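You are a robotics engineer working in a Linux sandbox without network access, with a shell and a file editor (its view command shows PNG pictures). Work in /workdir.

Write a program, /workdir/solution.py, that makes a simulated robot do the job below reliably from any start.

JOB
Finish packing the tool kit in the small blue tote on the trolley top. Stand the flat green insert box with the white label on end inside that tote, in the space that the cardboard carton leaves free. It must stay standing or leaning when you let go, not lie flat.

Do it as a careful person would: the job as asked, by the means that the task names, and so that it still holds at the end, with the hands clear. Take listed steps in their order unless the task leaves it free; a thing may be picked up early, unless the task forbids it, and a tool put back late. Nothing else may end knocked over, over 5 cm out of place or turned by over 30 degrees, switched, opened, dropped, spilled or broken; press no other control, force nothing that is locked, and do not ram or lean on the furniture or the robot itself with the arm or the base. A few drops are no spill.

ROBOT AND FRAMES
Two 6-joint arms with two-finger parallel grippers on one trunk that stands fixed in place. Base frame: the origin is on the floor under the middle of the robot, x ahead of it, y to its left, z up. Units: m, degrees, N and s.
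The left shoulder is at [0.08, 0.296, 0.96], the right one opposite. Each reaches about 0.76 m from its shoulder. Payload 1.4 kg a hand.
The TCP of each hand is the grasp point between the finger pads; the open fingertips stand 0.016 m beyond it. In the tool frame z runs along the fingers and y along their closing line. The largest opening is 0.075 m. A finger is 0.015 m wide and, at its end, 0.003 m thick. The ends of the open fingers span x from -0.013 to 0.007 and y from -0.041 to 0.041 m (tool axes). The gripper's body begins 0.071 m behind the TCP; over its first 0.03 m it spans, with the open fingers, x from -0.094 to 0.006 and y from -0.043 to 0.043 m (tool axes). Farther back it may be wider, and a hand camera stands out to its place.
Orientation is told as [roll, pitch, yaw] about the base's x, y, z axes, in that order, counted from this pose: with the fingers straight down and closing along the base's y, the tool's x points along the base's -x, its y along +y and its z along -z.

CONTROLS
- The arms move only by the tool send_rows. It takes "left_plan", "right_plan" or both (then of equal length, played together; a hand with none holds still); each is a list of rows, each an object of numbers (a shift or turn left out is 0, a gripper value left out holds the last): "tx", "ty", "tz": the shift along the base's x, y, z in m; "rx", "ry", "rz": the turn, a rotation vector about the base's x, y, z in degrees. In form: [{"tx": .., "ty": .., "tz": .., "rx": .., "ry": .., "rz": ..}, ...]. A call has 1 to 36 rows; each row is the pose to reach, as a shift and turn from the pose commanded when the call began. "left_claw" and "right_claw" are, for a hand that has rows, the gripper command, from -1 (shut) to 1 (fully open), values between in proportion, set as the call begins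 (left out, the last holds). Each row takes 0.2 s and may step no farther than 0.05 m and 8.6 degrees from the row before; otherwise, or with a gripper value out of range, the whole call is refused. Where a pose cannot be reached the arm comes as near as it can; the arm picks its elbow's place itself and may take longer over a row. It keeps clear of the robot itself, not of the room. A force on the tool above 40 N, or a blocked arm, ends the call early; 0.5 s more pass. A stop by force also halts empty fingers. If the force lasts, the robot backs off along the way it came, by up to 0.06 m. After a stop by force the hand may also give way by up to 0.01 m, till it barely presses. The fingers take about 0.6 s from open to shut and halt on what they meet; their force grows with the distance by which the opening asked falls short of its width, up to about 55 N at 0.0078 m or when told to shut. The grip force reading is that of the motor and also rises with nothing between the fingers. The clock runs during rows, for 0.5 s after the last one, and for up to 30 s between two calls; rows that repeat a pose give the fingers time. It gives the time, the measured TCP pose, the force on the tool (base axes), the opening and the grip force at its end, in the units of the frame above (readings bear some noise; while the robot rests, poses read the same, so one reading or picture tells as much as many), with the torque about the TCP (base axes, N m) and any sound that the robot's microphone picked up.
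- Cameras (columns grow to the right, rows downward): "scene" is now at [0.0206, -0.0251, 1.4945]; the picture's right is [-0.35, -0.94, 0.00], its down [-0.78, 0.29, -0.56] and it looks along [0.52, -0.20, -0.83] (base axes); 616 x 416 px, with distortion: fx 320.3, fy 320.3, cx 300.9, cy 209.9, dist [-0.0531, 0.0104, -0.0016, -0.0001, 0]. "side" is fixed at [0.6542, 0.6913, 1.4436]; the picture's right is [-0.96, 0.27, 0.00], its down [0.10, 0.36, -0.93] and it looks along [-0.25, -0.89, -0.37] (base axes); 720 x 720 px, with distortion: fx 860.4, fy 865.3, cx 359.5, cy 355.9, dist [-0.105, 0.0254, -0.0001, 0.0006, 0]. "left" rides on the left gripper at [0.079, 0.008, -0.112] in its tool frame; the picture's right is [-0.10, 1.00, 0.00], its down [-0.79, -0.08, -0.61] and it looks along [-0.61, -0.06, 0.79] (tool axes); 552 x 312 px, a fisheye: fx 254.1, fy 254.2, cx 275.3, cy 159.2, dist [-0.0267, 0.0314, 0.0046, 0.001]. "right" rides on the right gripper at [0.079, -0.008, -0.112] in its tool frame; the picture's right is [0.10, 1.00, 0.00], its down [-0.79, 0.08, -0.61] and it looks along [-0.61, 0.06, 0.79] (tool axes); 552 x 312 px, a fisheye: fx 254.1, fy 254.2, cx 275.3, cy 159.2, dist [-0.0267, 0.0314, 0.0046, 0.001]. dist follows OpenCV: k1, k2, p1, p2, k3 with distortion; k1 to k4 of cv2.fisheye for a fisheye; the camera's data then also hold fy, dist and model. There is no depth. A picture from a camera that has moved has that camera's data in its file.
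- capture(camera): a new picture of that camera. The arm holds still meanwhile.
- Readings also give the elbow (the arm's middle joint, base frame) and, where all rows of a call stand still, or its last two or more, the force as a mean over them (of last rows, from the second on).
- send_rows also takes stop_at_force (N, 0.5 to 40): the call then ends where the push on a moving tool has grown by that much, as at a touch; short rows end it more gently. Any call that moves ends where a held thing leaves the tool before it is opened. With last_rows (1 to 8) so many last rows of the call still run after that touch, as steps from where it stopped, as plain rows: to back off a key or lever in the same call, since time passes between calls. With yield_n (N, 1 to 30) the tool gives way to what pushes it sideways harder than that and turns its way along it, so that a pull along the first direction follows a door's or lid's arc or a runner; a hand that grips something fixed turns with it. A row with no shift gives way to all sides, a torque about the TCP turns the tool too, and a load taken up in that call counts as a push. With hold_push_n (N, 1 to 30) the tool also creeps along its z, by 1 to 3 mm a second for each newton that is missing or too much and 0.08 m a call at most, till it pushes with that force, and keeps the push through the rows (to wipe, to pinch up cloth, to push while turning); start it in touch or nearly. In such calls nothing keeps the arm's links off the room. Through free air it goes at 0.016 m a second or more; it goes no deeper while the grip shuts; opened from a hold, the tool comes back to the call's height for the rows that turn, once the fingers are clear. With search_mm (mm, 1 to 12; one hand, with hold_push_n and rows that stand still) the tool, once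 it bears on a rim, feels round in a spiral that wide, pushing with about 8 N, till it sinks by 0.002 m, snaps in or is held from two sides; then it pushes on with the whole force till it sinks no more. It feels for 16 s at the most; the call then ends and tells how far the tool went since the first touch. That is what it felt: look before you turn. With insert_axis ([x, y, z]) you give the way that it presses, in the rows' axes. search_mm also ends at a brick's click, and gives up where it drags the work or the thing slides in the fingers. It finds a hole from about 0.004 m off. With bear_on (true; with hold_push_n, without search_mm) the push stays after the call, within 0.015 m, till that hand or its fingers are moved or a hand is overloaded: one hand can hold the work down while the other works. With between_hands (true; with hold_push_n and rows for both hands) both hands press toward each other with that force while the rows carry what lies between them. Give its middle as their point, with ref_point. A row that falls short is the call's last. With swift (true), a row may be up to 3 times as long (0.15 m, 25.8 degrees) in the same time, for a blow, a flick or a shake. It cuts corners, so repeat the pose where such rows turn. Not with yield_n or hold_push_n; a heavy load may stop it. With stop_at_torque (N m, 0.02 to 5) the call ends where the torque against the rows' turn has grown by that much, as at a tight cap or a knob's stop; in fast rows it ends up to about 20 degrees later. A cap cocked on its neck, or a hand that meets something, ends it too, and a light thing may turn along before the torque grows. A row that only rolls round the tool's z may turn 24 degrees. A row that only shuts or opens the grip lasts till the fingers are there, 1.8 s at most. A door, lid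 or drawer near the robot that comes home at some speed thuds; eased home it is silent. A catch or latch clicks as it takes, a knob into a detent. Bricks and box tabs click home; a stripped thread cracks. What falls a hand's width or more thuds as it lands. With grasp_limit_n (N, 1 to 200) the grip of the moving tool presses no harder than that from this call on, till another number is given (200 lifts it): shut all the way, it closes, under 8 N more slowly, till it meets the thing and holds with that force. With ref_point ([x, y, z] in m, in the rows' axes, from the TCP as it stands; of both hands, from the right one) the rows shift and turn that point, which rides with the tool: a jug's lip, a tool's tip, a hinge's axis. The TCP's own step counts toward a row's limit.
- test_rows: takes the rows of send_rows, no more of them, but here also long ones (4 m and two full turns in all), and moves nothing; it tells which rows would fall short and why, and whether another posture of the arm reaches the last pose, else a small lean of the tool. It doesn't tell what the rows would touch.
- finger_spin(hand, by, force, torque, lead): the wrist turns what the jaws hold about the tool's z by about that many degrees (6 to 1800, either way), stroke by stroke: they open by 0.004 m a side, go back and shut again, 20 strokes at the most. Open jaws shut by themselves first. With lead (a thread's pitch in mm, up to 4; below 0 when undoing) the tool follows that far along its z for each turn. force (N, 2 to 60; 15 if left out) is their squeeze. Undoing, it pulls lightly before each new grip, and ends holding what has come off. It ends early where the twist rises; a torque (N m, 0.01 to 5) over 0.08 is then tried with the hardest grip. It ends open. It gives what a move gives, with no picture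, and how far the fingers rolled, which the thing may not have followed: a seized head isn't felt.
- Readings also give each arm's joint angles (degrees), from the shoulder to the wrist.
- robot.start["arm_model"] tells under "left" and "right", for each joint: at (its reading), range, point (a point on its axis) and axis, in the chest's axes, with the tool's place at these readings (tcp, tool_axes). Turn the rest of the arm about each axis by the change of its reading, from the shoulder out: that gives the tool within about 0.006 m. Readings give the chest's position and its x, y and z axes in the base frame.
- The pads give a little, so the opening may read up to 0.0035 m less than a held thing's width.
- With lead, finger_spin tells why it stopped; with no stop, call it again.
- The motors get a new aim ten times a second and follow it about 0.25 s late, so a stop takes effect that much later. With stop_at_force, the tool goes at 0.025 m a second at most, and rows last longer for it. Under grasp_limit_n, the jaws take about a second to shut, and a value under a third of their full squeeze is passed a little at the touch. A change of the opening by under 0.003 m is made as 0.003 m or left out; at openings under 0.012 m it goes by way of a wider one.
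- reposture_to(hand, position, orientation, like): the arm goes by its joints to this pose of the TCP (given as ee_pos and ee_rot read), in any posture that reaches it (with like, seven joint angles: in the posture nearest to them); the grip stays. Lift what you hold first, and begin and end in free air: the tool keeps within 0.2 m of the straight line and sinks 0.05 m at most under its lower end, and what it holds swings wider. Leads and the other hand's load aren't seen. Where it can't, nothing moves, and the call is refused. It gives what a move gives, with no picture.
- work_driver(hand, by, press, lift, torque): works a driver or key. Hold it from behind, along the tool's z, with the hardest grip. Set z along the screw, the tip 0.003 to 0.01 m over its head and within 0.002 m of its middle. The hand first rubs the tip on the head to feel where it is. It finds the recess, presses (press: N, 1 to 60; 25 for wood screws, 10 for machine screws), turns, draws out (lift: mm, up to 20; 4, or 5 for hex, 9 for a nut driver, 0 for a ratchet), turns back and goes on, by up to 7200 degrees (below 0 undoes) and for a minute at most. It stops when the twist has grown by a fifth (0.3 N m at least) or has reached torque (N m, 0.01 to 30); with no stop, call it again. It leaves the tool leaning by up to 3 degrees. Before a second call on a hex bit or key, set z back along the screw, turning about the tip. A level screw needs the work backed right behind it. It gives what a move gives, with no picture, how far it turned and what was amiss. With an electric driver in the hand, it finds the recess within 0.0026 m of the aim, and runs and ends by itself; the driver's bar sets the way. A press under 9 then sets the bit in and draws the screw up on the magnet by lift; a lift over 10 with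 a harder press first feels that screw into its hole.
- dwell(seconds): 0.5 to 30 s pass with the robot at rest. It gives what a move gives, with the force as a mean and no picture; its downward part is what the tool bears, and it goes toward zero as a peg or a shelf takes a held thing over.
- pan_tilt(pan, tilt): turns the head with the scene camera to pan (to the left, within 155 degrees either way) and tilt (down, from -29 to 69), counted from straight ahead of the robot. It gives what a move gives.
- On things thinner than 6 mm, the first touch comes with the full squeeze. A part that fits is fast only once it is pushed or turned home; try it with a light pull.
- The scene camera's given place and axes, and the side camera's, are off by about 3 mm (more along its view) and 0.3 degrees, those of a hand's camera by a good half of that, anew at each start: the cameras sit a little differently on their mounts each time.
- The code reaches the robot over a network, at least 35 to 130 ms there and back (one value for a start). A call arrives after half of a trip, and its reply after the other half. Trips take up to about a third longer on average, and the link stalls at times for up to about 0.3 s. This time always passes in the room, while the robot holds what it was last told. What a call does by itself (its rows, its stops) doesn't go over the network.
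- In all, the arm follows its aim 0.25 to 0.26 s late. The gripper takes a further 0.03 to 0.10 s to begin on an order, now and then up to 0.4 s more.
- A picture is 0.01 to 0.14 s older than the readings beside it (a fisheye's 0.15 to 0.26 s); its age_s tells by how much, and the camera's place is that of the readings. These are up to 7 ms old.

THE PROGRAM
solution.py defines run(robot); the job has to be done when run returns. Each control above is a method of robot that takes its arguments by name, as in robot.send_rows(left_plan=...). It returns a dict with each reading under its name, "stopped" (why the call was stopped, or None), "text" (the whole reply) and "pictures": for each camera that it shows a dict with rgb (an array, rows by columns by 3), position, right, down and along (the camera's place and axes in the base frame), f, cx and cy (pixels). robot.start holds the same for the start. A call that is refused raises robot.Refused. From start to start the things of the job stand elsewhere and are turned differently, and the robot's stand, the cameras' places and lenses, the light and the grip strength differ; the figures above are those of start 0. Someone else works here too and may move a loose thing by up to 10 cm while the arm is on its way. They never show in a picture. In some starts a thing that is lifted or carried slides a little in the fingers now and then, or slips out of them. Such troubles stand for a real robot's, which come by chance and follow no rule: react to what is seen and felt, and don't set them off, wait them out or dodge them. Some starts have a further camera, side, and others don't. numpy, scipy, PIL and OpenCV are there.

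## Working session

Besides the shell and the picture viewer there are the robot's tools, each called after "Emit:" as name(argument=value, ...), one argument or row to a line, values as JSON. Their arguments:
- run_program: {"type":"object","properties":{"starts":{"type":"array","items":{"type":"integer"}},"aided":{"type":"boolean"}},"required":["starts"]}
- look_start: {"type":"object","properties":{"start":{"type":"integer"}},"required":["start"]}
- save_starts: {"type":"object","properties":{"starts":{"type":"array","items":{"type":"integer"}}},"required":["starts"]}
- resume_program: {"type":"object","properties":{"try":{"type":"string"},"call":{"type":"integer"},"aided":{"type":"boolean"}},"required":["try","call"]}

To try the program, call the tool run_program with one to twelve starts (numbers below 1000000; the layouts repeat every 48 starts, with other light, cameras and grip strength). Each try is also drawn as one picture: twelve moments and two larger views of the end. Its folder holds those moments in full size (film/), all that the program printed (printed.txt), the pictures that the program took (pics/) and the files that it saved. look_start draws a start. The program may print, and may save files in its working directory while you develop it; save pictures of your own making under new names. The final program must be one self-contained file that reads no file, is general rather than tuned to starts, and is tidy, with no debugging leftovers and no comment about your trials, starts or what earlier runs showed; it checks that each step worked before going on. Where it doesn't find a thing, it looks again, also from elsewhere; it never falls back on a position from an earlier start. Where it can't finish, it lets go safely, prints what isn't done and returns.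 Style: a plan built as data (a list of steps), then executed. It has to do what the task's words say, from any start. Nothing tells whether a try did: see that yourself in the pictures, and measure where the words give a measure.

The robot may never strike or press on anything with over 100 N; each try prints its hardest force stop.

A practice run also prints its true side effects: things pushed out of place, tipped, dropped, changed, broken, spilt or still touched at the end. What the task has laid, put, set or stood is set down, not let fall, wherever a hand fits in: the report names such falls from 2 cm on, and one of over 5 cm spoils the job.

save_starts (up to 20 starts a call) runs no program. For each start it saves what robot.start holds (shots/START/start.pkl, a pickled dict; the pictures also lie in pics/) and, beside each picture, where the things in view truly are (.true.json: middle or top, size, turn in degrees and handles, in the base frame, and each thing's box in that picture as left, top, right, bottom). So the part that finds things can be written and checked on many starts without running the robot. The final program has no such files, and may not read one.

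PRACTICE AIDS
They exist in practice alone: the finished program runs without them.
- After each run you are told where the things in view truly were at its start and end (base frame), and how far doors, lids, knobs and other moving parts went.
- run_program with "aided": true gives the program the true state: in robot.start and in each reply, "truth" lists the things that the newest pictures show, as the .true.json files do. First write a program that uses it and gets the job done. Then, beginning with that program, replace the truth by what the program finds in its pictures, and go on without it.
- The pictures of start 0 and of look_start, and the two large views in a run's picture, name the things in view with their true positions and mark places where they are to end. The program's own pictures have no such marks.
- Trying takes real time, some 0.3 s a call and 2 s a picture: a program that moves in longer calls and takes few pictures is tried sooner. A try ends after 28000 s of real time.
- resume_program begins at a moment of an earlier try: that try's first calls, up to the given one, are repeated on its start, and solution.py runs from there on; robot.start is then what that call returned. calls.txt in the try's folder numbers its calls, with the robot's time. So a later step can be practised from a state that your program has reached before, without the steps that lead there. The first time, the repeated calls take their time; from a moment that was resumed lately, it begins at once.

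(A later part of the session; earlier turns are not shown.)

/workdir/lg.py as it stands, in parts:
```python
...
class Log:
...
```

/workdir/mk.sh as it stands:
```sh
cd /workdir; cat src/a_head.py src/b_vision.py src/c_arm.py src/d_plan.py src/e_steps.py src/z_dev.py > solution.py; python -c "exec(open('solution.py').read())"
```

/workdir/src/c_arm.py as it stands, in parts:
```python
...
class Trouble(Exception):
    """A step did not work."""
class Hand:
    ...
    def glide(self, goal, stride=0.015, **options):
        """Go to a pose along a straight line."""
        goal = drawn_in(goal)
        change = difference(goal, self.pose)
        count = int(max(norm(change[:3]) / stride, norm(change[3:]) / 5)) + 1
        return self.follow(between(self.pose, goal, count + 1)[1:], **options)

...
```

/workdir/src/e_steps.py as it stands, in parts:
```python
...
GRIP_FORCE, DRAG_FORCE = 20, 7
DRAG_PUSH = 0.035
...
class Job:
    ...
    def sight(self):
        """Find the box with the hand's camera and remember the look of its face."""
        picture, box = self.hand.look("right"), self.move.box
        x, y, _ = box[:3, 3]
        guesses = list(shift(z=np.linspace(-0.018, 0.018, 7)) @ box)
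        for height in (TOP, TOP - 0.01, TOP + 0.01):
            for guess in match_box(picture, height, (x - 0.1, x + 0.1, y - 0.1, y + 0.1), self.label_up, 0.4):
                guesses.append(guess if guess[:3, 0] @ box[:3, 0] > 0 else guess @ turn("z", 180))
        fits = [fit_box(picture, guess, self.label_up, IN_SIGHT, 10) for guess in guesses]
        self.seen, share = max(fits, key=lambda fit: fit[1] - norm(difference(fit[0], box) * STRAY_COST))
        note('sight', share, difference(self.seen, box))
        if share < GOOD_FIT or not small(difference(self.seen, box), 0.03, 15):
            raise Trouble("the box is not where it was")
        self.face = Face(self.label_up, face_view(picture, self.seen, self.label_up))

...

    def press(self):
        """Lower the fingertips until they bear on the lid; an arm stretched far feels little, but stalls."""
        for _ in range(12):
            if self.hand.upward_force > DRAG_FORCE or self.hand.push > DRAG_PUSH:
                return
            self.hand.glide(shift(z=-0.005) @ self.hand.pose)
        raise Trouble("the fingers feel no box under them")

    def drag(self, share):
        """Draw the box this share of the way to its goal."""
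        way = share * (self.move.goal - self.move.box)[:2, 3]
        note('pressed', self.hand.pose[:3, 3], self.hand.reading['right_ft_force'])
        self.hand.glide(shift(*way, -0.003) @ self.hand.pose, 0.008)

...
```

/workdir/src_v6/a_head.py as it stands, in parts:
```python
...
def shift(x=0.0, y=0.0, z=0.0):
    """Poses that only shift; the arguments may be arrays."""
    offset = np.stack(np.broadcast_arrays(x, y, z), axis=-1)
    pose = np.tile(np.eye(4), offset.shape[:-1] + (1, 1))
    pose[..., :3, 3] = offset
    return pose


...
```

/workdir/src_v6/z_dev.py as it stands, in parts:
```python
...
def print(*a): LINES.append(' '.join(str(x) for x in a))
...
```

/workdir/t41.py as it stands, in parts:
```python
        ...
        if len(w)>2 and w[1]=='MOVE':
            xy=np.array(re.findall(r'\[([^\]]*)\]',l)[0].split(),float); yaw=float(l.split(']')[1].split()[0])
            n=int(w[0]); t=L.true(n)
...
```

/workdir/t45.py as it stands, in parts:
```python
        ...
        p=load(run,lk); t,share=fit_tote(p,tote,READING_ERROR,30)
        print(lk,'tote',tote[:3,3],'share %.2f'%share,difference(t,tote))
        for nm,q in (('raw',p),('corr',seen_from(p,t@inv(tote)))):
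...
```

```bash
cd /workdir; grep "MOVE\|scene\] \|pressed\|miss\|reach down\|draw it\|drag it\|drag the\|bring the fingertips" runs/032_start455/notes.txt | cut -c1-190 | head -75
```

```text
      [4 scene] ('box', [0.693, -0.316, 0.906], 60.0, 0, [0.9, 0.913]) ('tote', [0.6, -0.031], -90.0)
   4 MOVE drag True [ 0.7019 -0.3232] 59.356 [-0.0046  0.0113  0.029 ] [ 0.2876 -0.7071 -0.646 ] [ 0.6095 -0.2849]
   9 miss 0.981 [0.0086 0.0036 0.0181] [-0.0059  0.0051  0.0198  0.1761 -3.3106  1.81  ]
11 bring the fingertips to its lid: t 15.1 [0.6827, -0.3172, 0.9529] [36.0, -42.1, -53.5] F [9.3, -0.4, 1.6] w 0.0143 0.0 q [-3.3 43.1 66.6 17.2 92.4 34.8]
   22 pressed [ 0.6999 -0.3189  0.9459] [2.0, 0.4, 3.8]
23 drag the box half of the way: t 25.4 [0.654, -0.3015, 0.9331] [44.5, -46.2, -59.2] F [3.2, -0.3, 3.5] w 0.0143 0.1 q [-1.7 34.1 91.8 -6.2 93.3 35.8]
   25 pressed [ 0.6551 -0.2994  0.9325] [0.6, -0.4, 5.4]
26 drag it the rest of the way: t 28.9 [0.6154, -0.2803, 0.9322] [47.2, -46.9, -61.0] F [3.2, 0.1, 4.4] w 0.0143 0.1 q [  0.8  26.2 106.2 -14.6  95.2  37.2]
   30 MOVE hook True [ 0.7021 -0.3228] 60.585 [ 0.0662 -0.0074  0.0138] [ 0.309  -0.7791 -0.5455] [ 0.6526 -0.3723]
   36 miss 0.985 [-0.0044 -0.0065  0.0232] [-0.0082  0.0071  0.013   1.1153 -4.1804  1.9591]
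38 reach down behind it: t 47.0 [0.7289, -0.26, 0.9356] [-60.1, -12.2, 78.3] F [-6.2, -1.7, 1.1] w 0.0143 0.2 q [ 10.   53.1  63.4   3.4 102.9 -68.6]
   38 pressed [ 0.7289 -0.26    0.9356] [-6.2, -1.7, 1.1]
39 draw it nearer: t 49.4 [0.6877, -0.2979, 0.9359] [-62.0, -13.2, 80.0] F [9.1, 3.0, -0.5] w 0.0143 0.0 q [  6.1  41.2  86.4 -10.2  98.2 -70.9]
      [43 scene] ('box', [0.681, -0.372, 0.906], 75.0, 0, [0.9, 0.913]) ('tote', [0.6, -0.031], -90.0)
   43 MOVE drag True [ 0.6902 -0.3789] 75.828 [-0.0015  0.0121  0.029 ] [ 0.0948 -0.7575 -0.646 ] [ 0.5978 -0.3406]
   50 miss 0.981 [0.0052 0.0038 0.0241] [-0.0027  0.0009  0.0167  1.6256  2.661   2.5269]
54 bring the fingertips to its lid: t 69.3 [0.6775, -0.378, 0.9538] [31.1, -37.4, -48.1] F [-4.3, 1.3, -0.6] w 0.0143 0.1 q [-10.6  50.   50.6  32.5  84.7  29.1]
   62 pressed [ 0.6965 -0.3816  0.946 ] [5.4, -1.9, 5.1]
63 drag the box half of the way: t 77.4 [0.6502, -0.3649, 0.933] [35.9, -41.0, -50.9] F [5.8, -1.7, 4.2] w 0.0143 0.1 q [-9.9 38.2 79.  10.8 84.7 29.9]
   65 pressed [ 0.6532 -0.3646  0.9326] [3.5, -0.8, 5.9]
66 drag it the rest of the way: t 81.0 [0.6106, -0.3435, 0.932] [38.6, -42.4, -52.4] F [4.9, -1.4, 5.6] w 0.0143 0.1 q [-8.3 28.1 97.1  0.2 85.4 31.1]
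      [70 scene] ('box', [0.691, -0.373, 0.906], 79.0, 0, [0.9, 0.913]) ('tote', [0.6, -0.031], -90.0)
   70 MOVE hook True [ 0.6996 -0.3797] 77.426 [-0.0615 -0.0018  0.0147] [-0.256  -0.8007 -0.5417] [ 0.6996 -0.2797]
   77 miss 0.962 [-0.0065  0.0064  0.0139] [ 0.0072  0.0124  0.016   1.1194 -2.0463  6.9542]
82 reach down behind it: t 104.3 [0.7056, -0.4294, 0.9396] [-51.6, -35.7, 43.2] F [-5.2, 0.6, 2.3] w 0.0143 0.0 q [ -5.5  52.   59.8   9.7 104.2 -39. ]
   82 pressed [ 0.7056 -0.4294  0.9396] [-5.2, 0.6, 2.3]
83 draw it nearer: t 107.4 [0.7044, -0.3342, 0.9375] [-51.7, -35.6, 42.8] F [-10.9, -2.2, -0.4] w 0.0143 0.0 q [  4.8  52.   59.7  11.5 113.4 -33. ]
      [87 scene] ('box', [0.686, -0.281, 0.906], 75.0, 0, [0.9, 0.913]) ('tote', [0.6, -0.031], -90.0)
   87 MOVE drag True [ 0.6941 -0.2861] 75.279 [-0.0015  0.0121  0.029 ] [ 0.0948 -0.7575 -0.646 ] [ 0.6017 -0.2478]
   91 miss 0.978 [0.0104 0.0054 0.0199] [0.0002 0.0017 0.0182 2.2125 2.3085 2.2689]
92 bring the fingertips to its lid: t 123.0 [0.6827, -0.2841, 0.956] [31.3, -36.9, -49.1] F [1.8, -0.1, 1.5] w 0.0143 0.0 q [-0.3 48.8 52.  32.3 92.5 37.1]
   101 pressed [ 0.7063 -0.284   0.9451] [5.2, 0.0, 6.6]
102 drag the box half of the way: t 131.8 [0.6584, -0.2673, 0.9325] [37.9, -40.2, -53.0] F [5.1, -0.7, 4.6] w 0.0143 0.0 q [ 1.4 38.1 79.9  9.1 93.2 38.4]
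   104 pressed [ 0.6618 -0.2662  0.9318] [4.7, -0.7, 6.9]
105 drag it the rest of the way: t 135.3 [0.6203, -0.2446, 0.9317] [41.2, -41.1, -55.0] F [4.8, -0.5, 5.8] w 0.0143 0.1 q [ 4.2 29.2 96.3 -0.8 95.1 40.5]
      [109 scene] ('box', [0.697, -0.281, 0.906], 79.0, 0, [0.9, 0.913]) ('tote', [0.6, -0.031], -90.0)
   109 MOVE hook True [ 0.7067 -0.2859] 80.034 [ 0.0615 -0.0018  0.0147] [ 0.256  -0.8007 -0.5417] [ 0.6685 -0.3783]
   113 miss 0.939 [0.0093 0.0012 0.018 ] [-0.0071  0.0032  0.0153 -0.0787 -3.7459 -1.3634]
116 reach down behind it: t 153.4 [0.7125, -0.2232, 0.9369] [53.9, -34.8, -61.4] F [3.3, 0.7, 2.9] w 0.0143 0.1 q [ 3.2 47.9 69.3  1.8 87.5 48. ]
   116 pressed [ 0.7125 -0.2232  0.9369] [3.3, 0.7, 2.9]
117 draw it nearer: t 156.6 [0.6808, -0.3121, 0.9362] [55.5, -35.3, -61.9] F [6.7, -0.1, 1.1] w 0.0143 0.1 q [-7.  40.9 82.9 -5.5 78.1 43.1]
      [121 scene] ('box', [0.666, -0.365, 0.906], 78.0, 0, [0.9, 0.913]) ('tote', [0.6, -0.031], -90.0)
   121 MOVE drag True [ 0.6732 -0.3709] 78.25 [0.     0.0113 0.0268] [-0.     -0.7071 -0.7071] [ 0.5808 -0.3326]
   125 miss 0.971 [-0.0004  0.0055  0.0191] [ 0.0039  0.0051  0.0177 -0.3774  2.4459 -1.5443]
129 bring the fingertips to its lid: t 174.0 [0.6674, -0.3633, 0.9519] [-1.5, -42.7, -12.6] F [6.3, 0.1, -0.2] w 0.0143 0.0 q [-4.5 54.  39.8 44.  96.9  6. ]
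   139 pressed [ 0.6837 -0.3646  0.9417] [11.3, -0.8, 7.2]
140 drag the box half of the way: t 183.7 [0.642, -0.3489, 0.9288] [-0.3, -49.1, -13.6] F [7.8, -1.1, 2.9] w 0.0143 0.0 q [-2.9 38.7 75.6 17.1 98.4  7. ]
   144 pressed [ 0.6479 -0.3479  0.9276] [4.2, -1.2, 5.6]
145 drag it the rest of the way: t 188.7 [0.6067, -0.3272, 0.927] [1.1, -52.6, -14.6] F [6.1, -1.0, 6.2] w 0.0143 0.1 q [ -0.5  28.8  94.1   5.2 100.1   8.7]
      [149 scene] ('box', [0.683, -0.365, 0.906], 71.0, 0, [0.9, 0.913]) ('tote', [0.6, -0.031], -90.0)
   149 MOVE hook True [ 0.6907 -0.3718] 71.138 [-0.0625 -0.0099  0.0154] [-0.1565 -0.7691 -0.6197] [ 0.6907 -0.2718]
   153 miss 0.988 [-0.0085  0.0023  0.0185] [ 0.0066  0.0141  0.0086  1.5991 -2.4611  3.5278]
158 reach down behind it: t 209.5 [0.6922, -0.4216, 0.9351] [-47.2, -30.1, 40.4] F [-6.0, 0.2, 3.9] w 0.014 0.0 q [ -4.3  52.9  55.1  19.8 106.4 -39.3]
   158 pressed [ 0.6922 -0.4216  0.9351] [-6.0, 0.2, 3.9]
159 draw it nearer: t 212.7 [0.6851, -0.3255, 0.932] [-45.5, -29.6, 38.7] F [-10.7, -3.9, 3.7] w 0.014 0.1 q [  5.9  53.5  53.1  25.4 114.3 -31.1]
      [163 scene] ('box', [0.66, -0.264, 0.906], 65.0, 0, [0.9, 0.913]) ('tote', [0.6, -0.031], -90.0)
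   163 MOVE drag True [ 0.6685 -0.2702] 63.904 [-0.0029  0.0109  0.0268] [ 0.183  -0.683  -0.7071] [ 0.5761 -0.2319]
   168 miss 0.978 [0.0054 0.0055 0.0208] [0.0029 0.0038 0.0126 4.1578 0.3546 5.4276]
169 bring the fingertips to its lid: t 228.9 [0.6596, -0.2668, 0.9451] [5.5, -43.5, -9.4] F [-3.5, -1.4, 0.2] w 0.0143 0.1 q [ 3.4 47.2 54.3 34.8 93.3  9.3]
   178 pressed [ 0.6845 -0.2664  0.9414] [5.0, 0.7, 5.0]
179 drag the box half of the way: t 237.7 [0.6377, -0.2484, 0.9287] [8.1, -50.6, -11.0] F [8.3, 1.4, 6.0] w 0.0143 0.1 q [ 5.7 36.2 81.2 11.8 94.9 10.6]
   181 pressed [ 0.641  -0.2478  0.9277] [4.8, 0.1, 7.2]
182 drag it the rest of the way: t 241.3 [0.5994, -0.2271, 0.9274] [9.7, -52.6, -12.4] F [3.4, 0.1, 6.7] w 0.0143 0.1 q [ 8.9 27.5 96.6  3.1 97.3 12.9]
      [186 scene] ('box', [0.68, -0.264, 0.906], 66.0, 0, [0.9, 0.913]) ('tote', [0.6, -0.031], -90.0)
   186 MOVE hook True [ 0.6884 -0.2702] 66.296 [-0.0037 -0.0327  0.015 ] [ 0.2876 -0.7071 -0.646 ] [ 0.5961 -0.232 ]
   191 miss 0.992 [ 0.0096 -0.0026  0.0184] [-0.0033 -0.0011  0.0139 -0.6071 -5.6458  1.1106]
192 reach down behind it: t 257.1 [0.7117, -0.2861, 0.9389] [37.1, -44.8, -48.1] F [2.1, 0.5, 0.3] w 0.0143 0.1 q [-0.7 50.4 58.5 15.6 90.3 31.5]
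   192 pressed [ 0.7117 -0.2861  0.9389] [2.1, 0.5, 0.3]
193 draw it nearer: t 260.3 [0.6223, -0.2514, 0.9439] [38.6, -45.9, -48.9] F [5.9, 0.1, 0.9] w 0.0143 0.2 q [ 3.6 28.3 95.5 -0.7 93.7 33.6]
      [197 scene] ('box', [0.628, -0.231, 0.906], 33.0, 0, [0.9, 0.913]) ('tote', [0.6, -0.031], -90.0)
   197 MOVE carry True [ 0.6361 -0.2374] 31.958 [-0.0103  0.      0.0113] [ 0.6428  0.     -0.766 ] [ 0.47  -0.245]
   201 miss 0.942 [-0.0043  0.0018  0.0202] [ 0.0059  0.0151  0.0137 -1.0843 -0.7454  3.5574]
   207 miss 0.931 [ 0.0047 -0.001  -0.0021] [ 0.0028  0.0139  0.013  -0.3329 -1.6633  3.2714]
   212 miss 0.917 [-0.0045  0.002  -0.0004] [ 0.0065  0.0147  0.0126  0.2906 -2.2407  2.6441]
   216 miss 0.922 [ 0.0038 -0.      0.0003] [ 0.0033  0.0123  0.0129  0.0417 -1.8477  2.9546]
```

```bash
cd /workdir; cat > t50.py <<'EOF'
from lg import *
import glob,re
for d in sorted(sum((glob.glob(f'runs/{r}_*') for r in sys.argv[1:]),[])):
    run=d.split('/')[1]; L=Log(run); lines=open(d+'/notes.txt').read().split('\n')
    idx=[i for i,l in enumerate(lines) if ' MOVE ' in l]
    for a,b in zip(idx,idx[1:]):
        w=lines[a].split()
        if w[2] not in('drag','hook'): continue
        seg=lines[a:b]
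        if any('not where it was' in l for l in seg): continue
        V=[np.array(x.split(),float) for x in re.findall(r'\[([^\]]*)\]',lines[a])]
        nxt=np.array(re.findall(r'\[([^\]]*)\]',lines[b])[0].split(),float)
        way=V[-1]-V[0]; got=nxt-V[0]
        P=[np.array(re.findall(r'\[([^\]]*)\]',l)[0].replace(',',' ').split(),float) for l in seg if 'bring the fingertips' in l or ' pressed ' in l]
        F=[re.findall(r'\[([^\]]*)\]',l)[1].split(',')[2] for l in seg if ' pressed ' in l]
        print(run[:3],run[9:].ljust(5),w[2],'at',V[0].round(2),'toolz',V[2].round(2),'way',(way*1e3).round(),'got',(got*1e3).round(),'share %.2f'%(got@way/(way@way)),'creep',((P[1]-P[0])*1e3).round() if w[2]=='drag' and len(P)>1 else '',*F,'TROUBLE' if any('Trouble' in l for l in seg) else '')
EOF
python3 t50.py 029 032 033 | sort -k3,3 -s
```

```text
029 23    drag at [ 0.7  -0.32] toolz [ 0.09 -0.76 -0.65] way [-92.  38.] got [ 2. -1.] share -0.02 creep [19. -1. -6.]  5.1  5.0 
029 65    drag at [ 0.68 -0.2 ] toolz [-0.1  -0.76 -0.65] way [-71. -71.] got [-108.  -73.] share 1.28 creep [ 8.  1. -5.]  6.1  4.8 
029 71    drag at [ 0.7  -0.32] toolz [ 0.29 -0.71 -0.65] way [-92.  38.] got [ 0. -0.] share -0.00 creep [14. -2. -2.]  6.1  5.4 
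029 71    drag at [ 0.67 -0.37] toolz [ 0.18 -0.68 -0.71] way [-92.  38.] got [ 8. -1.] share -0.08 creep [20. -2. -7.]  5.5  5.3 
029 23    hook at [ 0.7  -0.32] toolz [ 0.52 -0.59 -0.62] way [-71.  71.] got [-38.  60.] share 0.69 creep   1.3 
029 71    hook at [ 0.7  -0.32] toolz [ 0.39 -0.75 -0.54] way [-49. -50.] got [-26. -46.] share 0.72 creep   -0.2 
029 71    hook at [ 0.68 -0.37] toolz [ 0.29 -0.71 -0.65] way [-92.  38.] got [-67.  32.] share 0.74 creep   0.0 
029 107   drag at [ 0.54 -0.18] toolz [ 0.29  0.51 -0.81] way [-15. -37.] got [-18. -37.] share 1.03 creep [ 5.  3. -1.]  7.2  7.7 
029 119   drag at [ 0.7  -0.33] toolz [ 0.29 -0.71 -0.65] way [-92.  38.] got [ 9. -0.] share -0.09 creep [23. -1. -7.]  4.9  5.9 
029 119   drag at [ 0.7  -0.38] toolz [ 0.1  -0.76 -0.65] way [-92.  38.] got [6. 1.] share -0.06 creep [14. -1. -1.]  3.8  5.5 
029 119   drag at [ 0.7  -0.28] toolz [ 0.09 -0.76 -0.65] way [-92.  38.] got [-122.   47.] share 1.30 creep [ 14.  -3. -10.]  5.7  5.5 
029 167   drag at [ 0.7  -0.32] toolz [ 0.29 -0.71 -0.65] way [-92.  38.] got [ 0. -0.] share -0.01 creep [18. -1. -5.]  4.7  5.4 
029 167   drag at [ 0.7  -0.32] toolz [ 0.09 -0.76 -0.65] way [-92.  38.] got [ 1. -0.] share -0.01 creep [17. -1. -7.]  3.9  4.1 
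029 215   drag at [ 0.7  -0.32] toolz [ 0.29 -0.71 -0.65] way [-92.  38.] got [-119.   49.] share 1.29 creep [15. -2. -6.]  3.6  3.6 
029 251   drag at [ 0.54 -0.18] toolz [ 0.29  0.51 -0.81] way [-15. -37.] got [-27. -34.] share 1.03 creep [-1.  0. -1.]  7.7  8.6 
029 263   drag at [ 0.7  -0.32] toolz [ 0.29 -0.71 -0.65] way [-92.  38.] got [ 2. -0.] share -0.02 creep [17. -1. -4.]  3.7  5.4 
029 311   drag at [ 0.71 -0.31] toolz [ 0.16 -0.77 -0.62] way [-92.  38.] got [1. 2.] share -0.00 creep  TROUBLE
029 311   drag at [ 0.7  -0.36] toolz [ 0.09 -0.76 -0.65] way [-92.  38.] got [-121.   47.] share 1.30 creep [20. -4. -9.]  3.9  3.9 
029 359   drag at [ 0.7  -0.32] toolz [ 0.29 -0.71 -0.65] way [-92.  38.] got [-26.  10.] share 0.28 creep  TROUBLE
032 183   drag at [ 0.67 -0.19] toolz [-0.5  -0.5  -0.71] way [-27. -65.] got [9. 5.] share -0.11 creep [16.  5. -1.]  7.0  7.0 
032 183   drag at [ 0.68 -0.18] toolz [-0.59 -0.52 -0.62] way [-49. -49.] got [-65. -37.] share 1.02 creep [12.  2. -3.]  5.3  4.9 
032 231   drag at [ 0.67 -0.19] toolz [-0.5  -0.5  -0.71] way [-27. -65.] got [ -4. -54.] share 0.74 creep [20.  4. -1.]  5.5  5.2 
032 401   drag at [ 0.67 -0.2 ] toolz [-0.18 -0.68 -0.71] way [-71. -71.] got [ -8. -12.] share 0.14 creep [ 23.   4. -10.]  6.6  6.0 
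032 407   drag at [ 0.7  -0.32] toolz [ 0.29 -0.71 -0.65] way [-92.  38.] got [ 1. -1.] share -0.01 creep [18. -1. -5.]  4.7  5.5 
032 449   drag at [ 0.72 -0.14] toolz [ 0.38 -0.83 -0.41] way [-71. -71.] got [-71. -62.] share 0.94 creep [ 8.  2. -4.]  5.7  6.0 
032 455   drag at [ 0.7  -0.32] toolz [ 0.29 -0.71 -0.65] way [-92.  38.] got [0. 0.] share -0.00 creep [17. -2. -7.]  3.8  5.4 
032 455   drag at [ 0.69 -0.38] toolz [ 0.09 -0.76 -0.65] way [-92.  38.] got [ 9. -1.] share -0.09 creep [19. -4. -8.]  5.1  5.9 
032 455   drag at [ 0.69 -0.29] toolz [ 0.09 -0.76 -0.65] way [-92.  38.] got [13.  0.] share -0.12 creep [ 24.   0. -11.]  6.6  6.9 
032 455   drag at [ 0.67 -0.37] toolz [-0.   -0.71 -0.71] way [-92.  38.] got [17. -1.] share -0.17 creep [ 16.  -1. -10.]  7.2  5.6 
032 455   drag at [ 0.67 -0.27] toolz [ 0.18 -0.68 -0.71] way [-92.  38.] got [20.  0.] share -0.18 creep [25.  0. -4.]  5.0  7.2 
032 497   drag at [ 0.68 -0.2 ] toolz [-0.11 -0.72 -0.68] way [-71. -71.] got [-74. -66.] share 0.99 creep [ 7.  1. -1.]  5.1  5.7 
032 545   drag at [ 0.67 -0.2 ] toolz [-0.18 -0.68 -0.71] way [-71. -71.] got [-17. -15.] share 0.23 creep  TROUBLE
032 593   drag at [ 0.67 -0.2 ] toolz [-0.18 -0.68 -0.71] way [-71. -71.] got [12.  1.] share -0.09 creep [ 9.  2. -7.]  7.4  5.2 
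032 593   drag at [ 0.68 -0.2 ] toolz [-0.23 -0.69 -0.69] way [-71. -71.] got [-105.  -69.] share 1.23 creep [ 21.   4. -11.]  5.0  3.6 
029 113   hook at [ 0.62 -0.21] toolz [ 0.15 -0.71 -0.69] way [-71. -71.] got [-76. -66.] share 1.00 creep   1.5 
029 119   hook at [ 0.71 -0.33] toolz [ 0.31 -0.78 -0.55] way [-49. -49.] got [ -9. -50.] share 0.60 creep   0.2 
029 119   hook at [ 0.71 -0.38] toolz [-0.26 -0.8  -0.54] way [  0. 100.] got [-10. 100.] share 1.01 creep   3.3 
029 167   hook at [ 0.7  -0.32] toolz [ 0.52 -0.59 -0.62] way [-71.  71.] got [-1.  1.] share 0.01 creep   2.0 
029 167   hook at [ 0.7  -0.32] toolz [ 0.52 -0.59 -0.62] way [-71.  71.] got [-62.  66.] share 0.90 creep   -1.7 
029 263   hook at [ 0.7  -0.32] toolz [ 0.52 -0.59 -0.62] way [-71.  71.] got [-62.  62.] share 0.88 creep   -1.1 
029 311   hook at [ 0.71 -0.31] toolz [ 0.25 -0.82 -0.51] way [-49. -49.] got [-15. -50.] share 0.66 creep   3.7 
029 359   hook at [ 0.68 -0.31] toolz [ 0.29 -0.71 -0.65] way [-71.  71.] got [-56.  64.] share 0.85 creep   0.0 
032 135   hook at [ 0.73 -0.25] toolz [-0.75 -0.39 -0.54] way [-71. -71.] got [-30. -74.] share 0.74 creep   0.2 
032 401   hook at [ 0.66 -0.21] toolz [-0.32 -0.64 -0.69] way [-92. -38.] got [-77. -30.] share 0.82 creep   1.6 
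032 407   hook at [ 0.7  -0.32] toolz [ 0.52 -0.59 -0.62] way [-71.  71.] got [-64.  59.] share 0.87 creep   2.3 
032 449   hook at [ 0.73 -0.17] toolz [-0.09 -0.91 -0.41] way [-28.  28.] got [-14.  29.] share 0.77 creep   -0.6 
032 449   hook at [ 0.65 -0.2 ] toolz [-0.   -0.71 -0.71] way [-71. -71.] got [-71. -64.] share 0.95 creep   1.2 
032 455   hook at [ 0.7  -0.32] toolz [ 0.31 -0.78 -0.55] way [-49. -50.] got [-12. -56.] share 0.69 creep   1.1 
032 455   hook at [ 0.7  -0.38] toolz [-0.26 -0.8  -0.54] way [  0. 100.] got [-5. 94.] share 0.94 creep   2.3 
032 455   hook at [ 0.71 -0.29] toolz [ 0.26 -0.8  -0.54] way [-38. -92.] got [-33. -85.] share 0.91 creep   2.9 
032 455   hook at [ 0.69 -0.37] toolz [-0.16 -0.77 -0.62] way [  0. 100.] got [-22. 102.] share 1.02 creep   3.9 
032 455   hook at [ 0.69 -0.27] toolz [ 0.29 -0.71 -0.65] way [-92.  38.] got [-52.  33.] share 0.61 creep   0.3 
032 545   hook at [ 0.65 -0.22] toolz [-0.15 -0.71 -0.69] way [-92. -38.] got [-90. -35.] share 0.96 creep   -2.9 
032 4817  drag at [ 0.67 -0.2 ] toolz [-0.18 -0.68 -0.71] way [-71. -71.] got [10.  2.] share -0.08 creep [22.  5. -4.]  6.2  5.7 
032 4817  drag at [ 0.68 -0.19] toolz [-0.15 -0.71 -0.69] way [-71. -71.] got [-107.  -81.] share 1.33 creep [21.  5. -6.]  4.7  5.3 
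033 4817  drag at [ 0.69 -0.13] toolz [ 0.53 -0.74 -0.41] way [   0. -100.] got [ -2. -88.] share 0.88 creep [2. 0. 1.]  6.2  3.1 
033 4817  drag at [ 0.69 -0.21] toolz [-0.09 -0.76 -0.65] way [-92. -38.] got [9. 1.] share -0.09 creep [23.  4. -7.]  3.8  5.0 
033 4817  drag at [ 0.7  -0.21] toolz [-0.09 -0.76 -0.65] way [-92. -38.] got [-119.  -58.] share 1.32 creep [20.  4. -7.]  3.6  5.2 
```

```bash
cd /workdir; python3 - <<'EOF'
p='src/e_steps.py'
s=open(p).read()
old=s[s.index("    def press(self):"):s.index("    def drag(self, share):")]
new='''    def press(self):
        """Bear down on the lid without creeping along it; an arm stretched far feels little, but stalls."""
        hand, spot = self.hand, self.hand.pose
        for _ in range(12):
            if hand.upward_force > DRAG_FORCE or hand.push > DRAG_PUSH:
                return
            hand.glide(shift(z=(hand.pose - spot)[2, 3] - 0.005) @ spot)
        raise Trouble("the fingers feel no box under them")

'''
s=s.replace(old,new)
open(p,'w').write(s)
EOF
sh mk.sh
```

```text
(no output)
```

Emit:
run_program(
  starts=[455,407,71,167,311,359,401,545,593,4817,183,231],
  aided=true,
)

```text
start 455: the program ran to its end; ended at 108 s after 77 calls; force stops 0; side effects: none; picture: runs/034_start455/film.png
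truly, at the start (base frame, m): carbide insert box middle [0.693, -0.316, 0.906], turned 60.0 degrees; small parts tote middle [0.6, -0.031, 0.95], turned -90.0 degrees; circlips carton middle [0.6, -0.086, 0.925], turned -90.0 degrees; ring gauge middle [0.5, 0.335, 0.528], turned -90.0 degrees; steel bush middle [0.55, -0.255, 0.54], turned -90.0 degrees; hand tap middle [0.479, -0.148, 0.526], turned 60.0 degrees; flange nut middle [0.48, 0.135, 0.528], turned -90.0 degrees
truly, at the end (base frame, m): carbide insert box middle [0.646, 0.016, 0.953], turned -177.0 degrees; small parts tote middle [0.6, -0.031, 0.95], turned -90.0 degrees; ring gauge middle [0.5, 0.335, 0.528], turned -90.0 degrees; flange nut middle [0.48, 0.135, 0.528], turned -90.0 degrees
drag carry stand The job is done

start 407: the program ran to its end; ended at 214 s after 167 calls; force stops 0; side effects: none; picture: runs/034_start407/film.png
truly, at the start (base frame, m): carbide insert box middle [0.693, -0.316, 0.906], turned 60.0 degrees; small parts tote middle [0.6, -0.031, 0.95], turned -90.0 degrees; circlips carton middle [0.6, -0.086, 0.925], turned -90.0 degrees; ring gauge middle [0.5, 0.335, 0.528], turned -90.0 degrees; steel bush middle [0.55, -0.255, 0.54], turned -90.0 degrees; hand tap middle [0.479, -0.148, 0.526], turned 60.0 degrees; flange nut middle [0.48, 0.135, 0.528], turned -90.0 degrees; hand tap middle [0.548, 0.203, 0.524], turned 40.0 degrees
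truly, at the end (base frame, m): carbide insert box middle [0.644, -0.012, 0.952], turned 180.0 degrees; small parts tote middle [0.6, -0.031, 0.95], turned -90.0 degrees; ring gauge middle [0.5, 0.335, 0.528], turned -90.0 degrees; flange nut middle [0.48, 0.135, 0.528], turned -90.0 degrees; hand tap middle [0.548, 0.203, 0.524], turned 40.0 degrees
drag hook drag hook !reach_down_behin drag carry stand The job is done

start 71: the program ran to its end; ended at 266 s after 200 calls; force stops 0; side effects: none; picture: runs/034_start71/film.png
truly, at the start (base frame, m): carbide insert box middle [0.693, -0.316, 0.906], turned 60.0 degrees; small parts tote middle [0.6, -0.031, 0.95], turned -90.0 degrees; circlips carton middle [0.6, -0.086, 0.925], turned -90.0 degrees; ring gauge middle [0.5, 0.335, 0.528], turned -90.0 degrees; steel bush middle [0.55, -0.255, 0.54], turned -90.0 degrees; hand tap middle [0.479, -0.148, 0.526], turned 60.0 degrees; flange nut middle [0.48, 0.135, 0.528], turned -90.0 degrees
truly, at the end (base frame, m): carbide insert box middle [0.646, 0.005, 0.953], turned -1.0 degrees; small parts tote middle [0.6, -0.031, 0.95], turned -90.0 degrees; ring gauge middle [0.5, 0.335, 0.528], turned -90.0 degrees; flange nut middle [0.48, 0.135, 0.528], turned -90.0 degrees
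drag hook !reach_down_behin drag hook drag hook drag carry stand The job is done

start 167: the program ran to its end; ended at 132 s after 89 calls; force stops 0; side effects: none; picture: runs/034_start167/film.png
truly, at the start (base frame, m): carbide insert box middle [0.693, -0.316, 0.906], turned 60.0 degrees; small parts tote middle [0.6, -0.031, 0.95], turned -90.0 degrees; circlips carton middle [0.6, -0.086, 0.925], turned -90.0 degrees; ring gauge middle [0.5, 0.335, 0.528], turned -90.0 degrees; steel bush middle [0.55, -0.255, 0.54], turned -90.0 degrees; hand tap middle [0.479, -0.148, 0.526], turned 60.0 degrees; flange nut middle [0.48, 0.135, 0.528], turned -90.0 degrees
truly, at the end (base frame, m): carbide insert box middle [0.645, 0.004, 0.953], turned -180.0 degrees; small parts tote middle [0.6, -0.031, 0.95], turned -90.0 degrees; ring gauge middle [0.5, 0.335, 0.528], turned -90.0 degrees; flange nut middle [0.48, 0.135, 0.528], turned -90.0 degrees
drag hook carry stand The job is done

start 311: the program ran to its end; ended at 228 s after 165 calls; force stops 0; side effects: none; picture: runs/034_start311/film.png
truly, at the start (base frame, m): carbide insert box middle [0.693, -0.316, 0.906], turned 60.0 degrees; small parts tote middle [0.6, -0.031, 0.95], turned -90.0 degrees; circlips carton middle [0.6, -0.086, 0.925], turned -90.0 degrees; ring gauge middle [0.5, 0.335, 0.528], turned -90.0 degrees; steel bush middle [0.55, -0.255, 0.54], turned -90.0 degrees; hand tap middle [0.479, -0.148, 0.526], turned 60.0 degrees; flange nut middle [0.48, 0.135, 0.528], turned -90.0 degrees
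truly, at the end (base frame, m): carbide insert box middle [0.647, 0.014, 0.953], turned -179.0 degrees; small parts tote middle [0.601, -0.031, 0.95], turned -90.0 degrees; ring gauge middle [0.5, 0.335, 0.528], turned -90.0 degrees; flange nut middle [0.48, 0.135, 0.528], turned -90.0 degrees
drag hook drag hook drag carry stand The job is done

start 359: the program ran to its end; ended at 146 s after 110 calls; force stops 0; side effects: none; picture: runs/034_start359/film.png
truly, at the start (base frame, m): carbide insert box middle [0.693, -0.316, 0.906], turned 60.0 degrees; small parts tote middle [0.6, -0.031, 0.95], turned -90.0 degrees; circlips carton middle [0.6, -0.086, 0.925], turned -90.0 degrees; ring gauge middle [0.5, 0.335, 0.528], turned -90.0 degrees; steel bush middle [0.55, -0.255, 0.54], turned -90.0 degrees; hand tap middle [0.479, -0.148, 0.526], turned 60.0 degrees; flange nut middle [0.48, 0.135, 0.528], turned -90.0 degrees
truly, at the end (base frame, m): carbide insert box middle [0.644, 0.016, 0.952], turned -180.0 degrees; small parts tote middle [0.6, -0.031, 0.95], turned -90.0 degrees; ring gauge middle [0.5, 0.335, 0.528], turned -90.0 degrees; flange nut middle [0.48, 0.135, 0.528], turned -90.0 degrees
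drag hook carry stand The job is done

start 401: the program ran to its end; ended at 126 s after 86 calls; force stops 0; side effects: none; picture: runs/034_start401/film.png
truly, at the start (base frame, m): carbide insert box middle [0.668, -0.201, 0.906], turned 115.0 degrees; small parts tote middle [0.55, -0.031, 0.95], turned -90.0 degrees; circlips carton middle [0.55, -0.086, 0.925], turned -90.0 degrees; hand tap middle [0.429, -0.148, 0.526], turned 60.0 degrees; ring gauge middle [0.45, 0.335, 0.528], turned -90.0 degrees; flange nut middle [0.43, 0.135, 0.528], turned -90.0 degrees; steel bush middle [0.5, -0.255, 0.54], turned -90.0 degrees; hand tap middle [0.498, 0.203, 0.524], turned 40.0 degrees
truly, at the end (base frame, m): carbide insert box middle [0.596, 0.015, 0.953], turned 1.0 degrees; small parts tote middle [0.55, -0.031, 0.95], turned -90.0 degrees; ring gauge middle [0.45, 0.335, 0.528], turned -90.0 degrees; flange nut middle [0.43, 0.135, 0.528], turned -90.0 degrees; hand tap middle [0.498, 0.203, 0.524], turned 40.0 degrees; circlips carton middle [0.55, -0.086, 0.925], turned -90.0 degrees
drag hook carry stand The job is done

start 545: the program ran to its end; ended at 128 s after 92 calls; force stops 0; side effects: none; picture: runs/034_start545/film.png
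truly, at the start (base frame, m): carbide insert box middle [0.668, -0.201, 0.906], turned 115.0 degrees; small parts tote middle [0.55, -0.031, 0.95], turned -90.0 degrees; circlips carton middle [0.55, -0.086, 0.925], turned -90.0 degrees; hand tap middle [0.429, -0.148, 0.526], turned 60.0 degrees; ring gauge middle [0.45, 0.335, 0.528], turned -90.0 degrees; flange nut middle [0.43, 0.135, 0.528], turned -90.0 degrees; steel bush middle [0.5, -0.255, 0.54], turned -90.0 degrees; hand tap middle [0.498, 0.203, 0.524], turned 40.0 degrees
truly, at the end (base frame, m): carbide insert box middle [0.595, 0.016, 0.953], turned 1.0 degrees; small parts tote middle [0.55, -0.031, 0.95], turned -90.0 degrees; ring gauge middle [0.45, 0.335, 0.528], turned -90.0 degrees; flange nut middle [0.43, 0.135, 0.528], turned -90.0 degrees; hand tap middle [0.498, 0.203, 0.524], turned 40.0 degrees; circlips carton middle [0.55, -0.086, 0.925], turned -90.0 degrees
drag hook carry stand The job is done

start 593: the program ran to its end; ended at 221 s after 147 calls; force stops 0; side effects: none; picture: runs/034_start593/film.png
truly, at the start (base frame, m): carbide insert box middle [0.668, -0.201, 0.906], turned 115.0 degrees; small parts tote middle [0.55, -0.031, 0.95], turned -90.0 degrees; circlips carton middle [0.55, -0.086, 0.925], turned -90.0 degrees; hand tap middle [0.429, -0.148, 0.526], turned 60.0 degrees; ring gauge middle [0.45, 0.335, 0.528], turned -90.0 degrees; flange nut middle [0.43, 0.135, 0.528], turned -90.0 degrees; steel bush middle [0.5, -0.255, 0.54], turned -90.0 degrees; hand tap middle [0.498, 0.203, 0.524], turned 40.0 degrees
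truly, at the end (base frame, m): carbide insert box middle [0.595, 0.017, 0.953], turned 1.0 degrees; small parts tote middle [0.55, -0.031, 0.95], turned -90.0 degrees; ring gauge middle [0.45, 0.335, 0.528], turned -90.0 degrees; flange nut middle [0.43, 0.135, 0.528], turned -90.0 degrees; hand tap middle [0.498, 0.203, 0.524], turned 40.0 degrees; circlips carton middle [0.55, -0.086, 0.925], turned -90.0 degrees
drag !close_in_on_it:_ drag !close_in_on_it:_ drag !close_in_on_it:_ drag drag carry stand The job is done

start 4817: the program ran to its end; ended at 132 s after 99 calls; force stops 0; side effects: none; picture: runs/034_start4817/film.png
truly, at the start (base frame, m): carbide insert box middle [0.668, -0.201, 0.906], turned 115.0 degrees; small parts tote middle [0.55, -0.031, 0.95], turned -90.0 degrees; circlips carton middle [0.55, -0.086, 0.925], turned -90.0 degrees; hand tap middle [0.429, -0.148, 0.526], turned 60.0 degrees; ring gauge middle [0.45, 0.335, 0.528], turned -90.0 degrees; flange nut middle [0.43, 0.135, 0.528], turned -90.0 degrees; steel bush middle [0.5, -0.255, 0.54], turned -90.0 degrees; hand tap middle [0.498, 0.203, 0.524], turned 40.0 degrees
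truly, at the end (base frame, m): carbide insert box middle [0.595, 0.016, 0.953], turned 1.0 degrees; small parts tote middle [0.55, -0.031, 0.95], turned -90.0 degrees; ring gauge middle [0.45, 0.335, 0.528], turned -90.0 degrees; flange nut middle [0.43, 0.135, 0.528], turned -90.0 degrees; hand tap middle [0.498, 0.203, 0.524], turned 40.0 degrees; circlips carton middle [0.55, -0.086, 0.925], turned -90.0 degrees
drag hook carry stand The job is done

start 183: the program ran to its end; ended at 233 s after 188 calls; force stops 0; side effects: none; picture: runs/034_start183/film.png
truly, at the start (base frame, m): carbide insert box middle [0.665, -0.186, 0.906], turned -15.0 degrees; small parts tote middle [0.55, -0.031, 0.95], turned -90.0 degrees; circlips carton middle [0.55, -0.086, 0.925], turned -90.0 degrees; ring gauge middle [0.45, 0.335, 0.528], turned -90.0 degrees; hand tap middle [0.429, -0.148, 0.526], turned 60.0 degrees; steel bush middle [0.5, -0.255, 0.54], turned -90.0 degrees; flange nut middle [0.43, 0.135, 0.528], turned -90.0 degrees; hand tap middle [0.498, 0.203, 0.524], turned 40.0 degrees
truly, at the end (base frame, m): carbide insert box middle [0.595, 0.01, 0.953], turned -179.0 degrees; small parts tote middle [0.55, -0.031, 0.95], turned -90.0 degrees; ring gauge middle [0.45, 0.335, 0.528], turned -90.0 degrees; flange nut middle [0.43, 0.135, 0.528], turned -90.0 degrees; hand tap middle [0.498, 0.203, 0.524], turned 40.0 degrees; circlips carton middle [0.55, -0.086, 0.925], turned -90.0 degrees
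drag carry !bring_the_finger carry !bring_the_finger hook carry !bring_the_finger carry stand !find_it_with_the stand The job is done

start 231: the program ran to its end; ended at 169 s after 120 calls; force stops 0; side effects: none; picture: runs/034_start231/film.png
truly, at the start (base frame, m): carbide insert box middle [0.665, -0.186, 0.906], turned -15.0 degrees; small parts tote middle [0.55, -0.031, 0.95], turned -90.0 degrees; circlips carton middle [0.55, -0.086, 0.925], turned -90.0 degrees; ring gauge middle [0.45, 0.335, 0.528], turned -90.0 degrees; hand tap middle [0.429, -0.148, 0.526], turned 60.0 degrees; steel bush middle [0.5, -0.255, 0.54], turned -90.0 degrees; flange nut middle [0.43, 0.135, 0.528], turned -90.0 degrees; hand tap middle [0.498, 0.203, 0.524], turned 40.0 degrees
truly, at the end (base frame, m): carbide insert box middle [0.596, 0.017, 0.953], turned -177.0 degrees; small parts tote middle [0.55, -0.031, 0.95], turned -90.0 degrees; ring gauge middle [0.45, 0.335, 0.528], turned -90.0 degrees; flange nut middle [0.43, 0.135, 0.528], turned -90.0 degrees; hand tap middle [0.498, 0.203, 0.524], turned 40.0 degrees; circlips carton middle [0.55, -0.086, 0.925], turned -90.0 degrees
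drag drag drag carry stand The job is done
```

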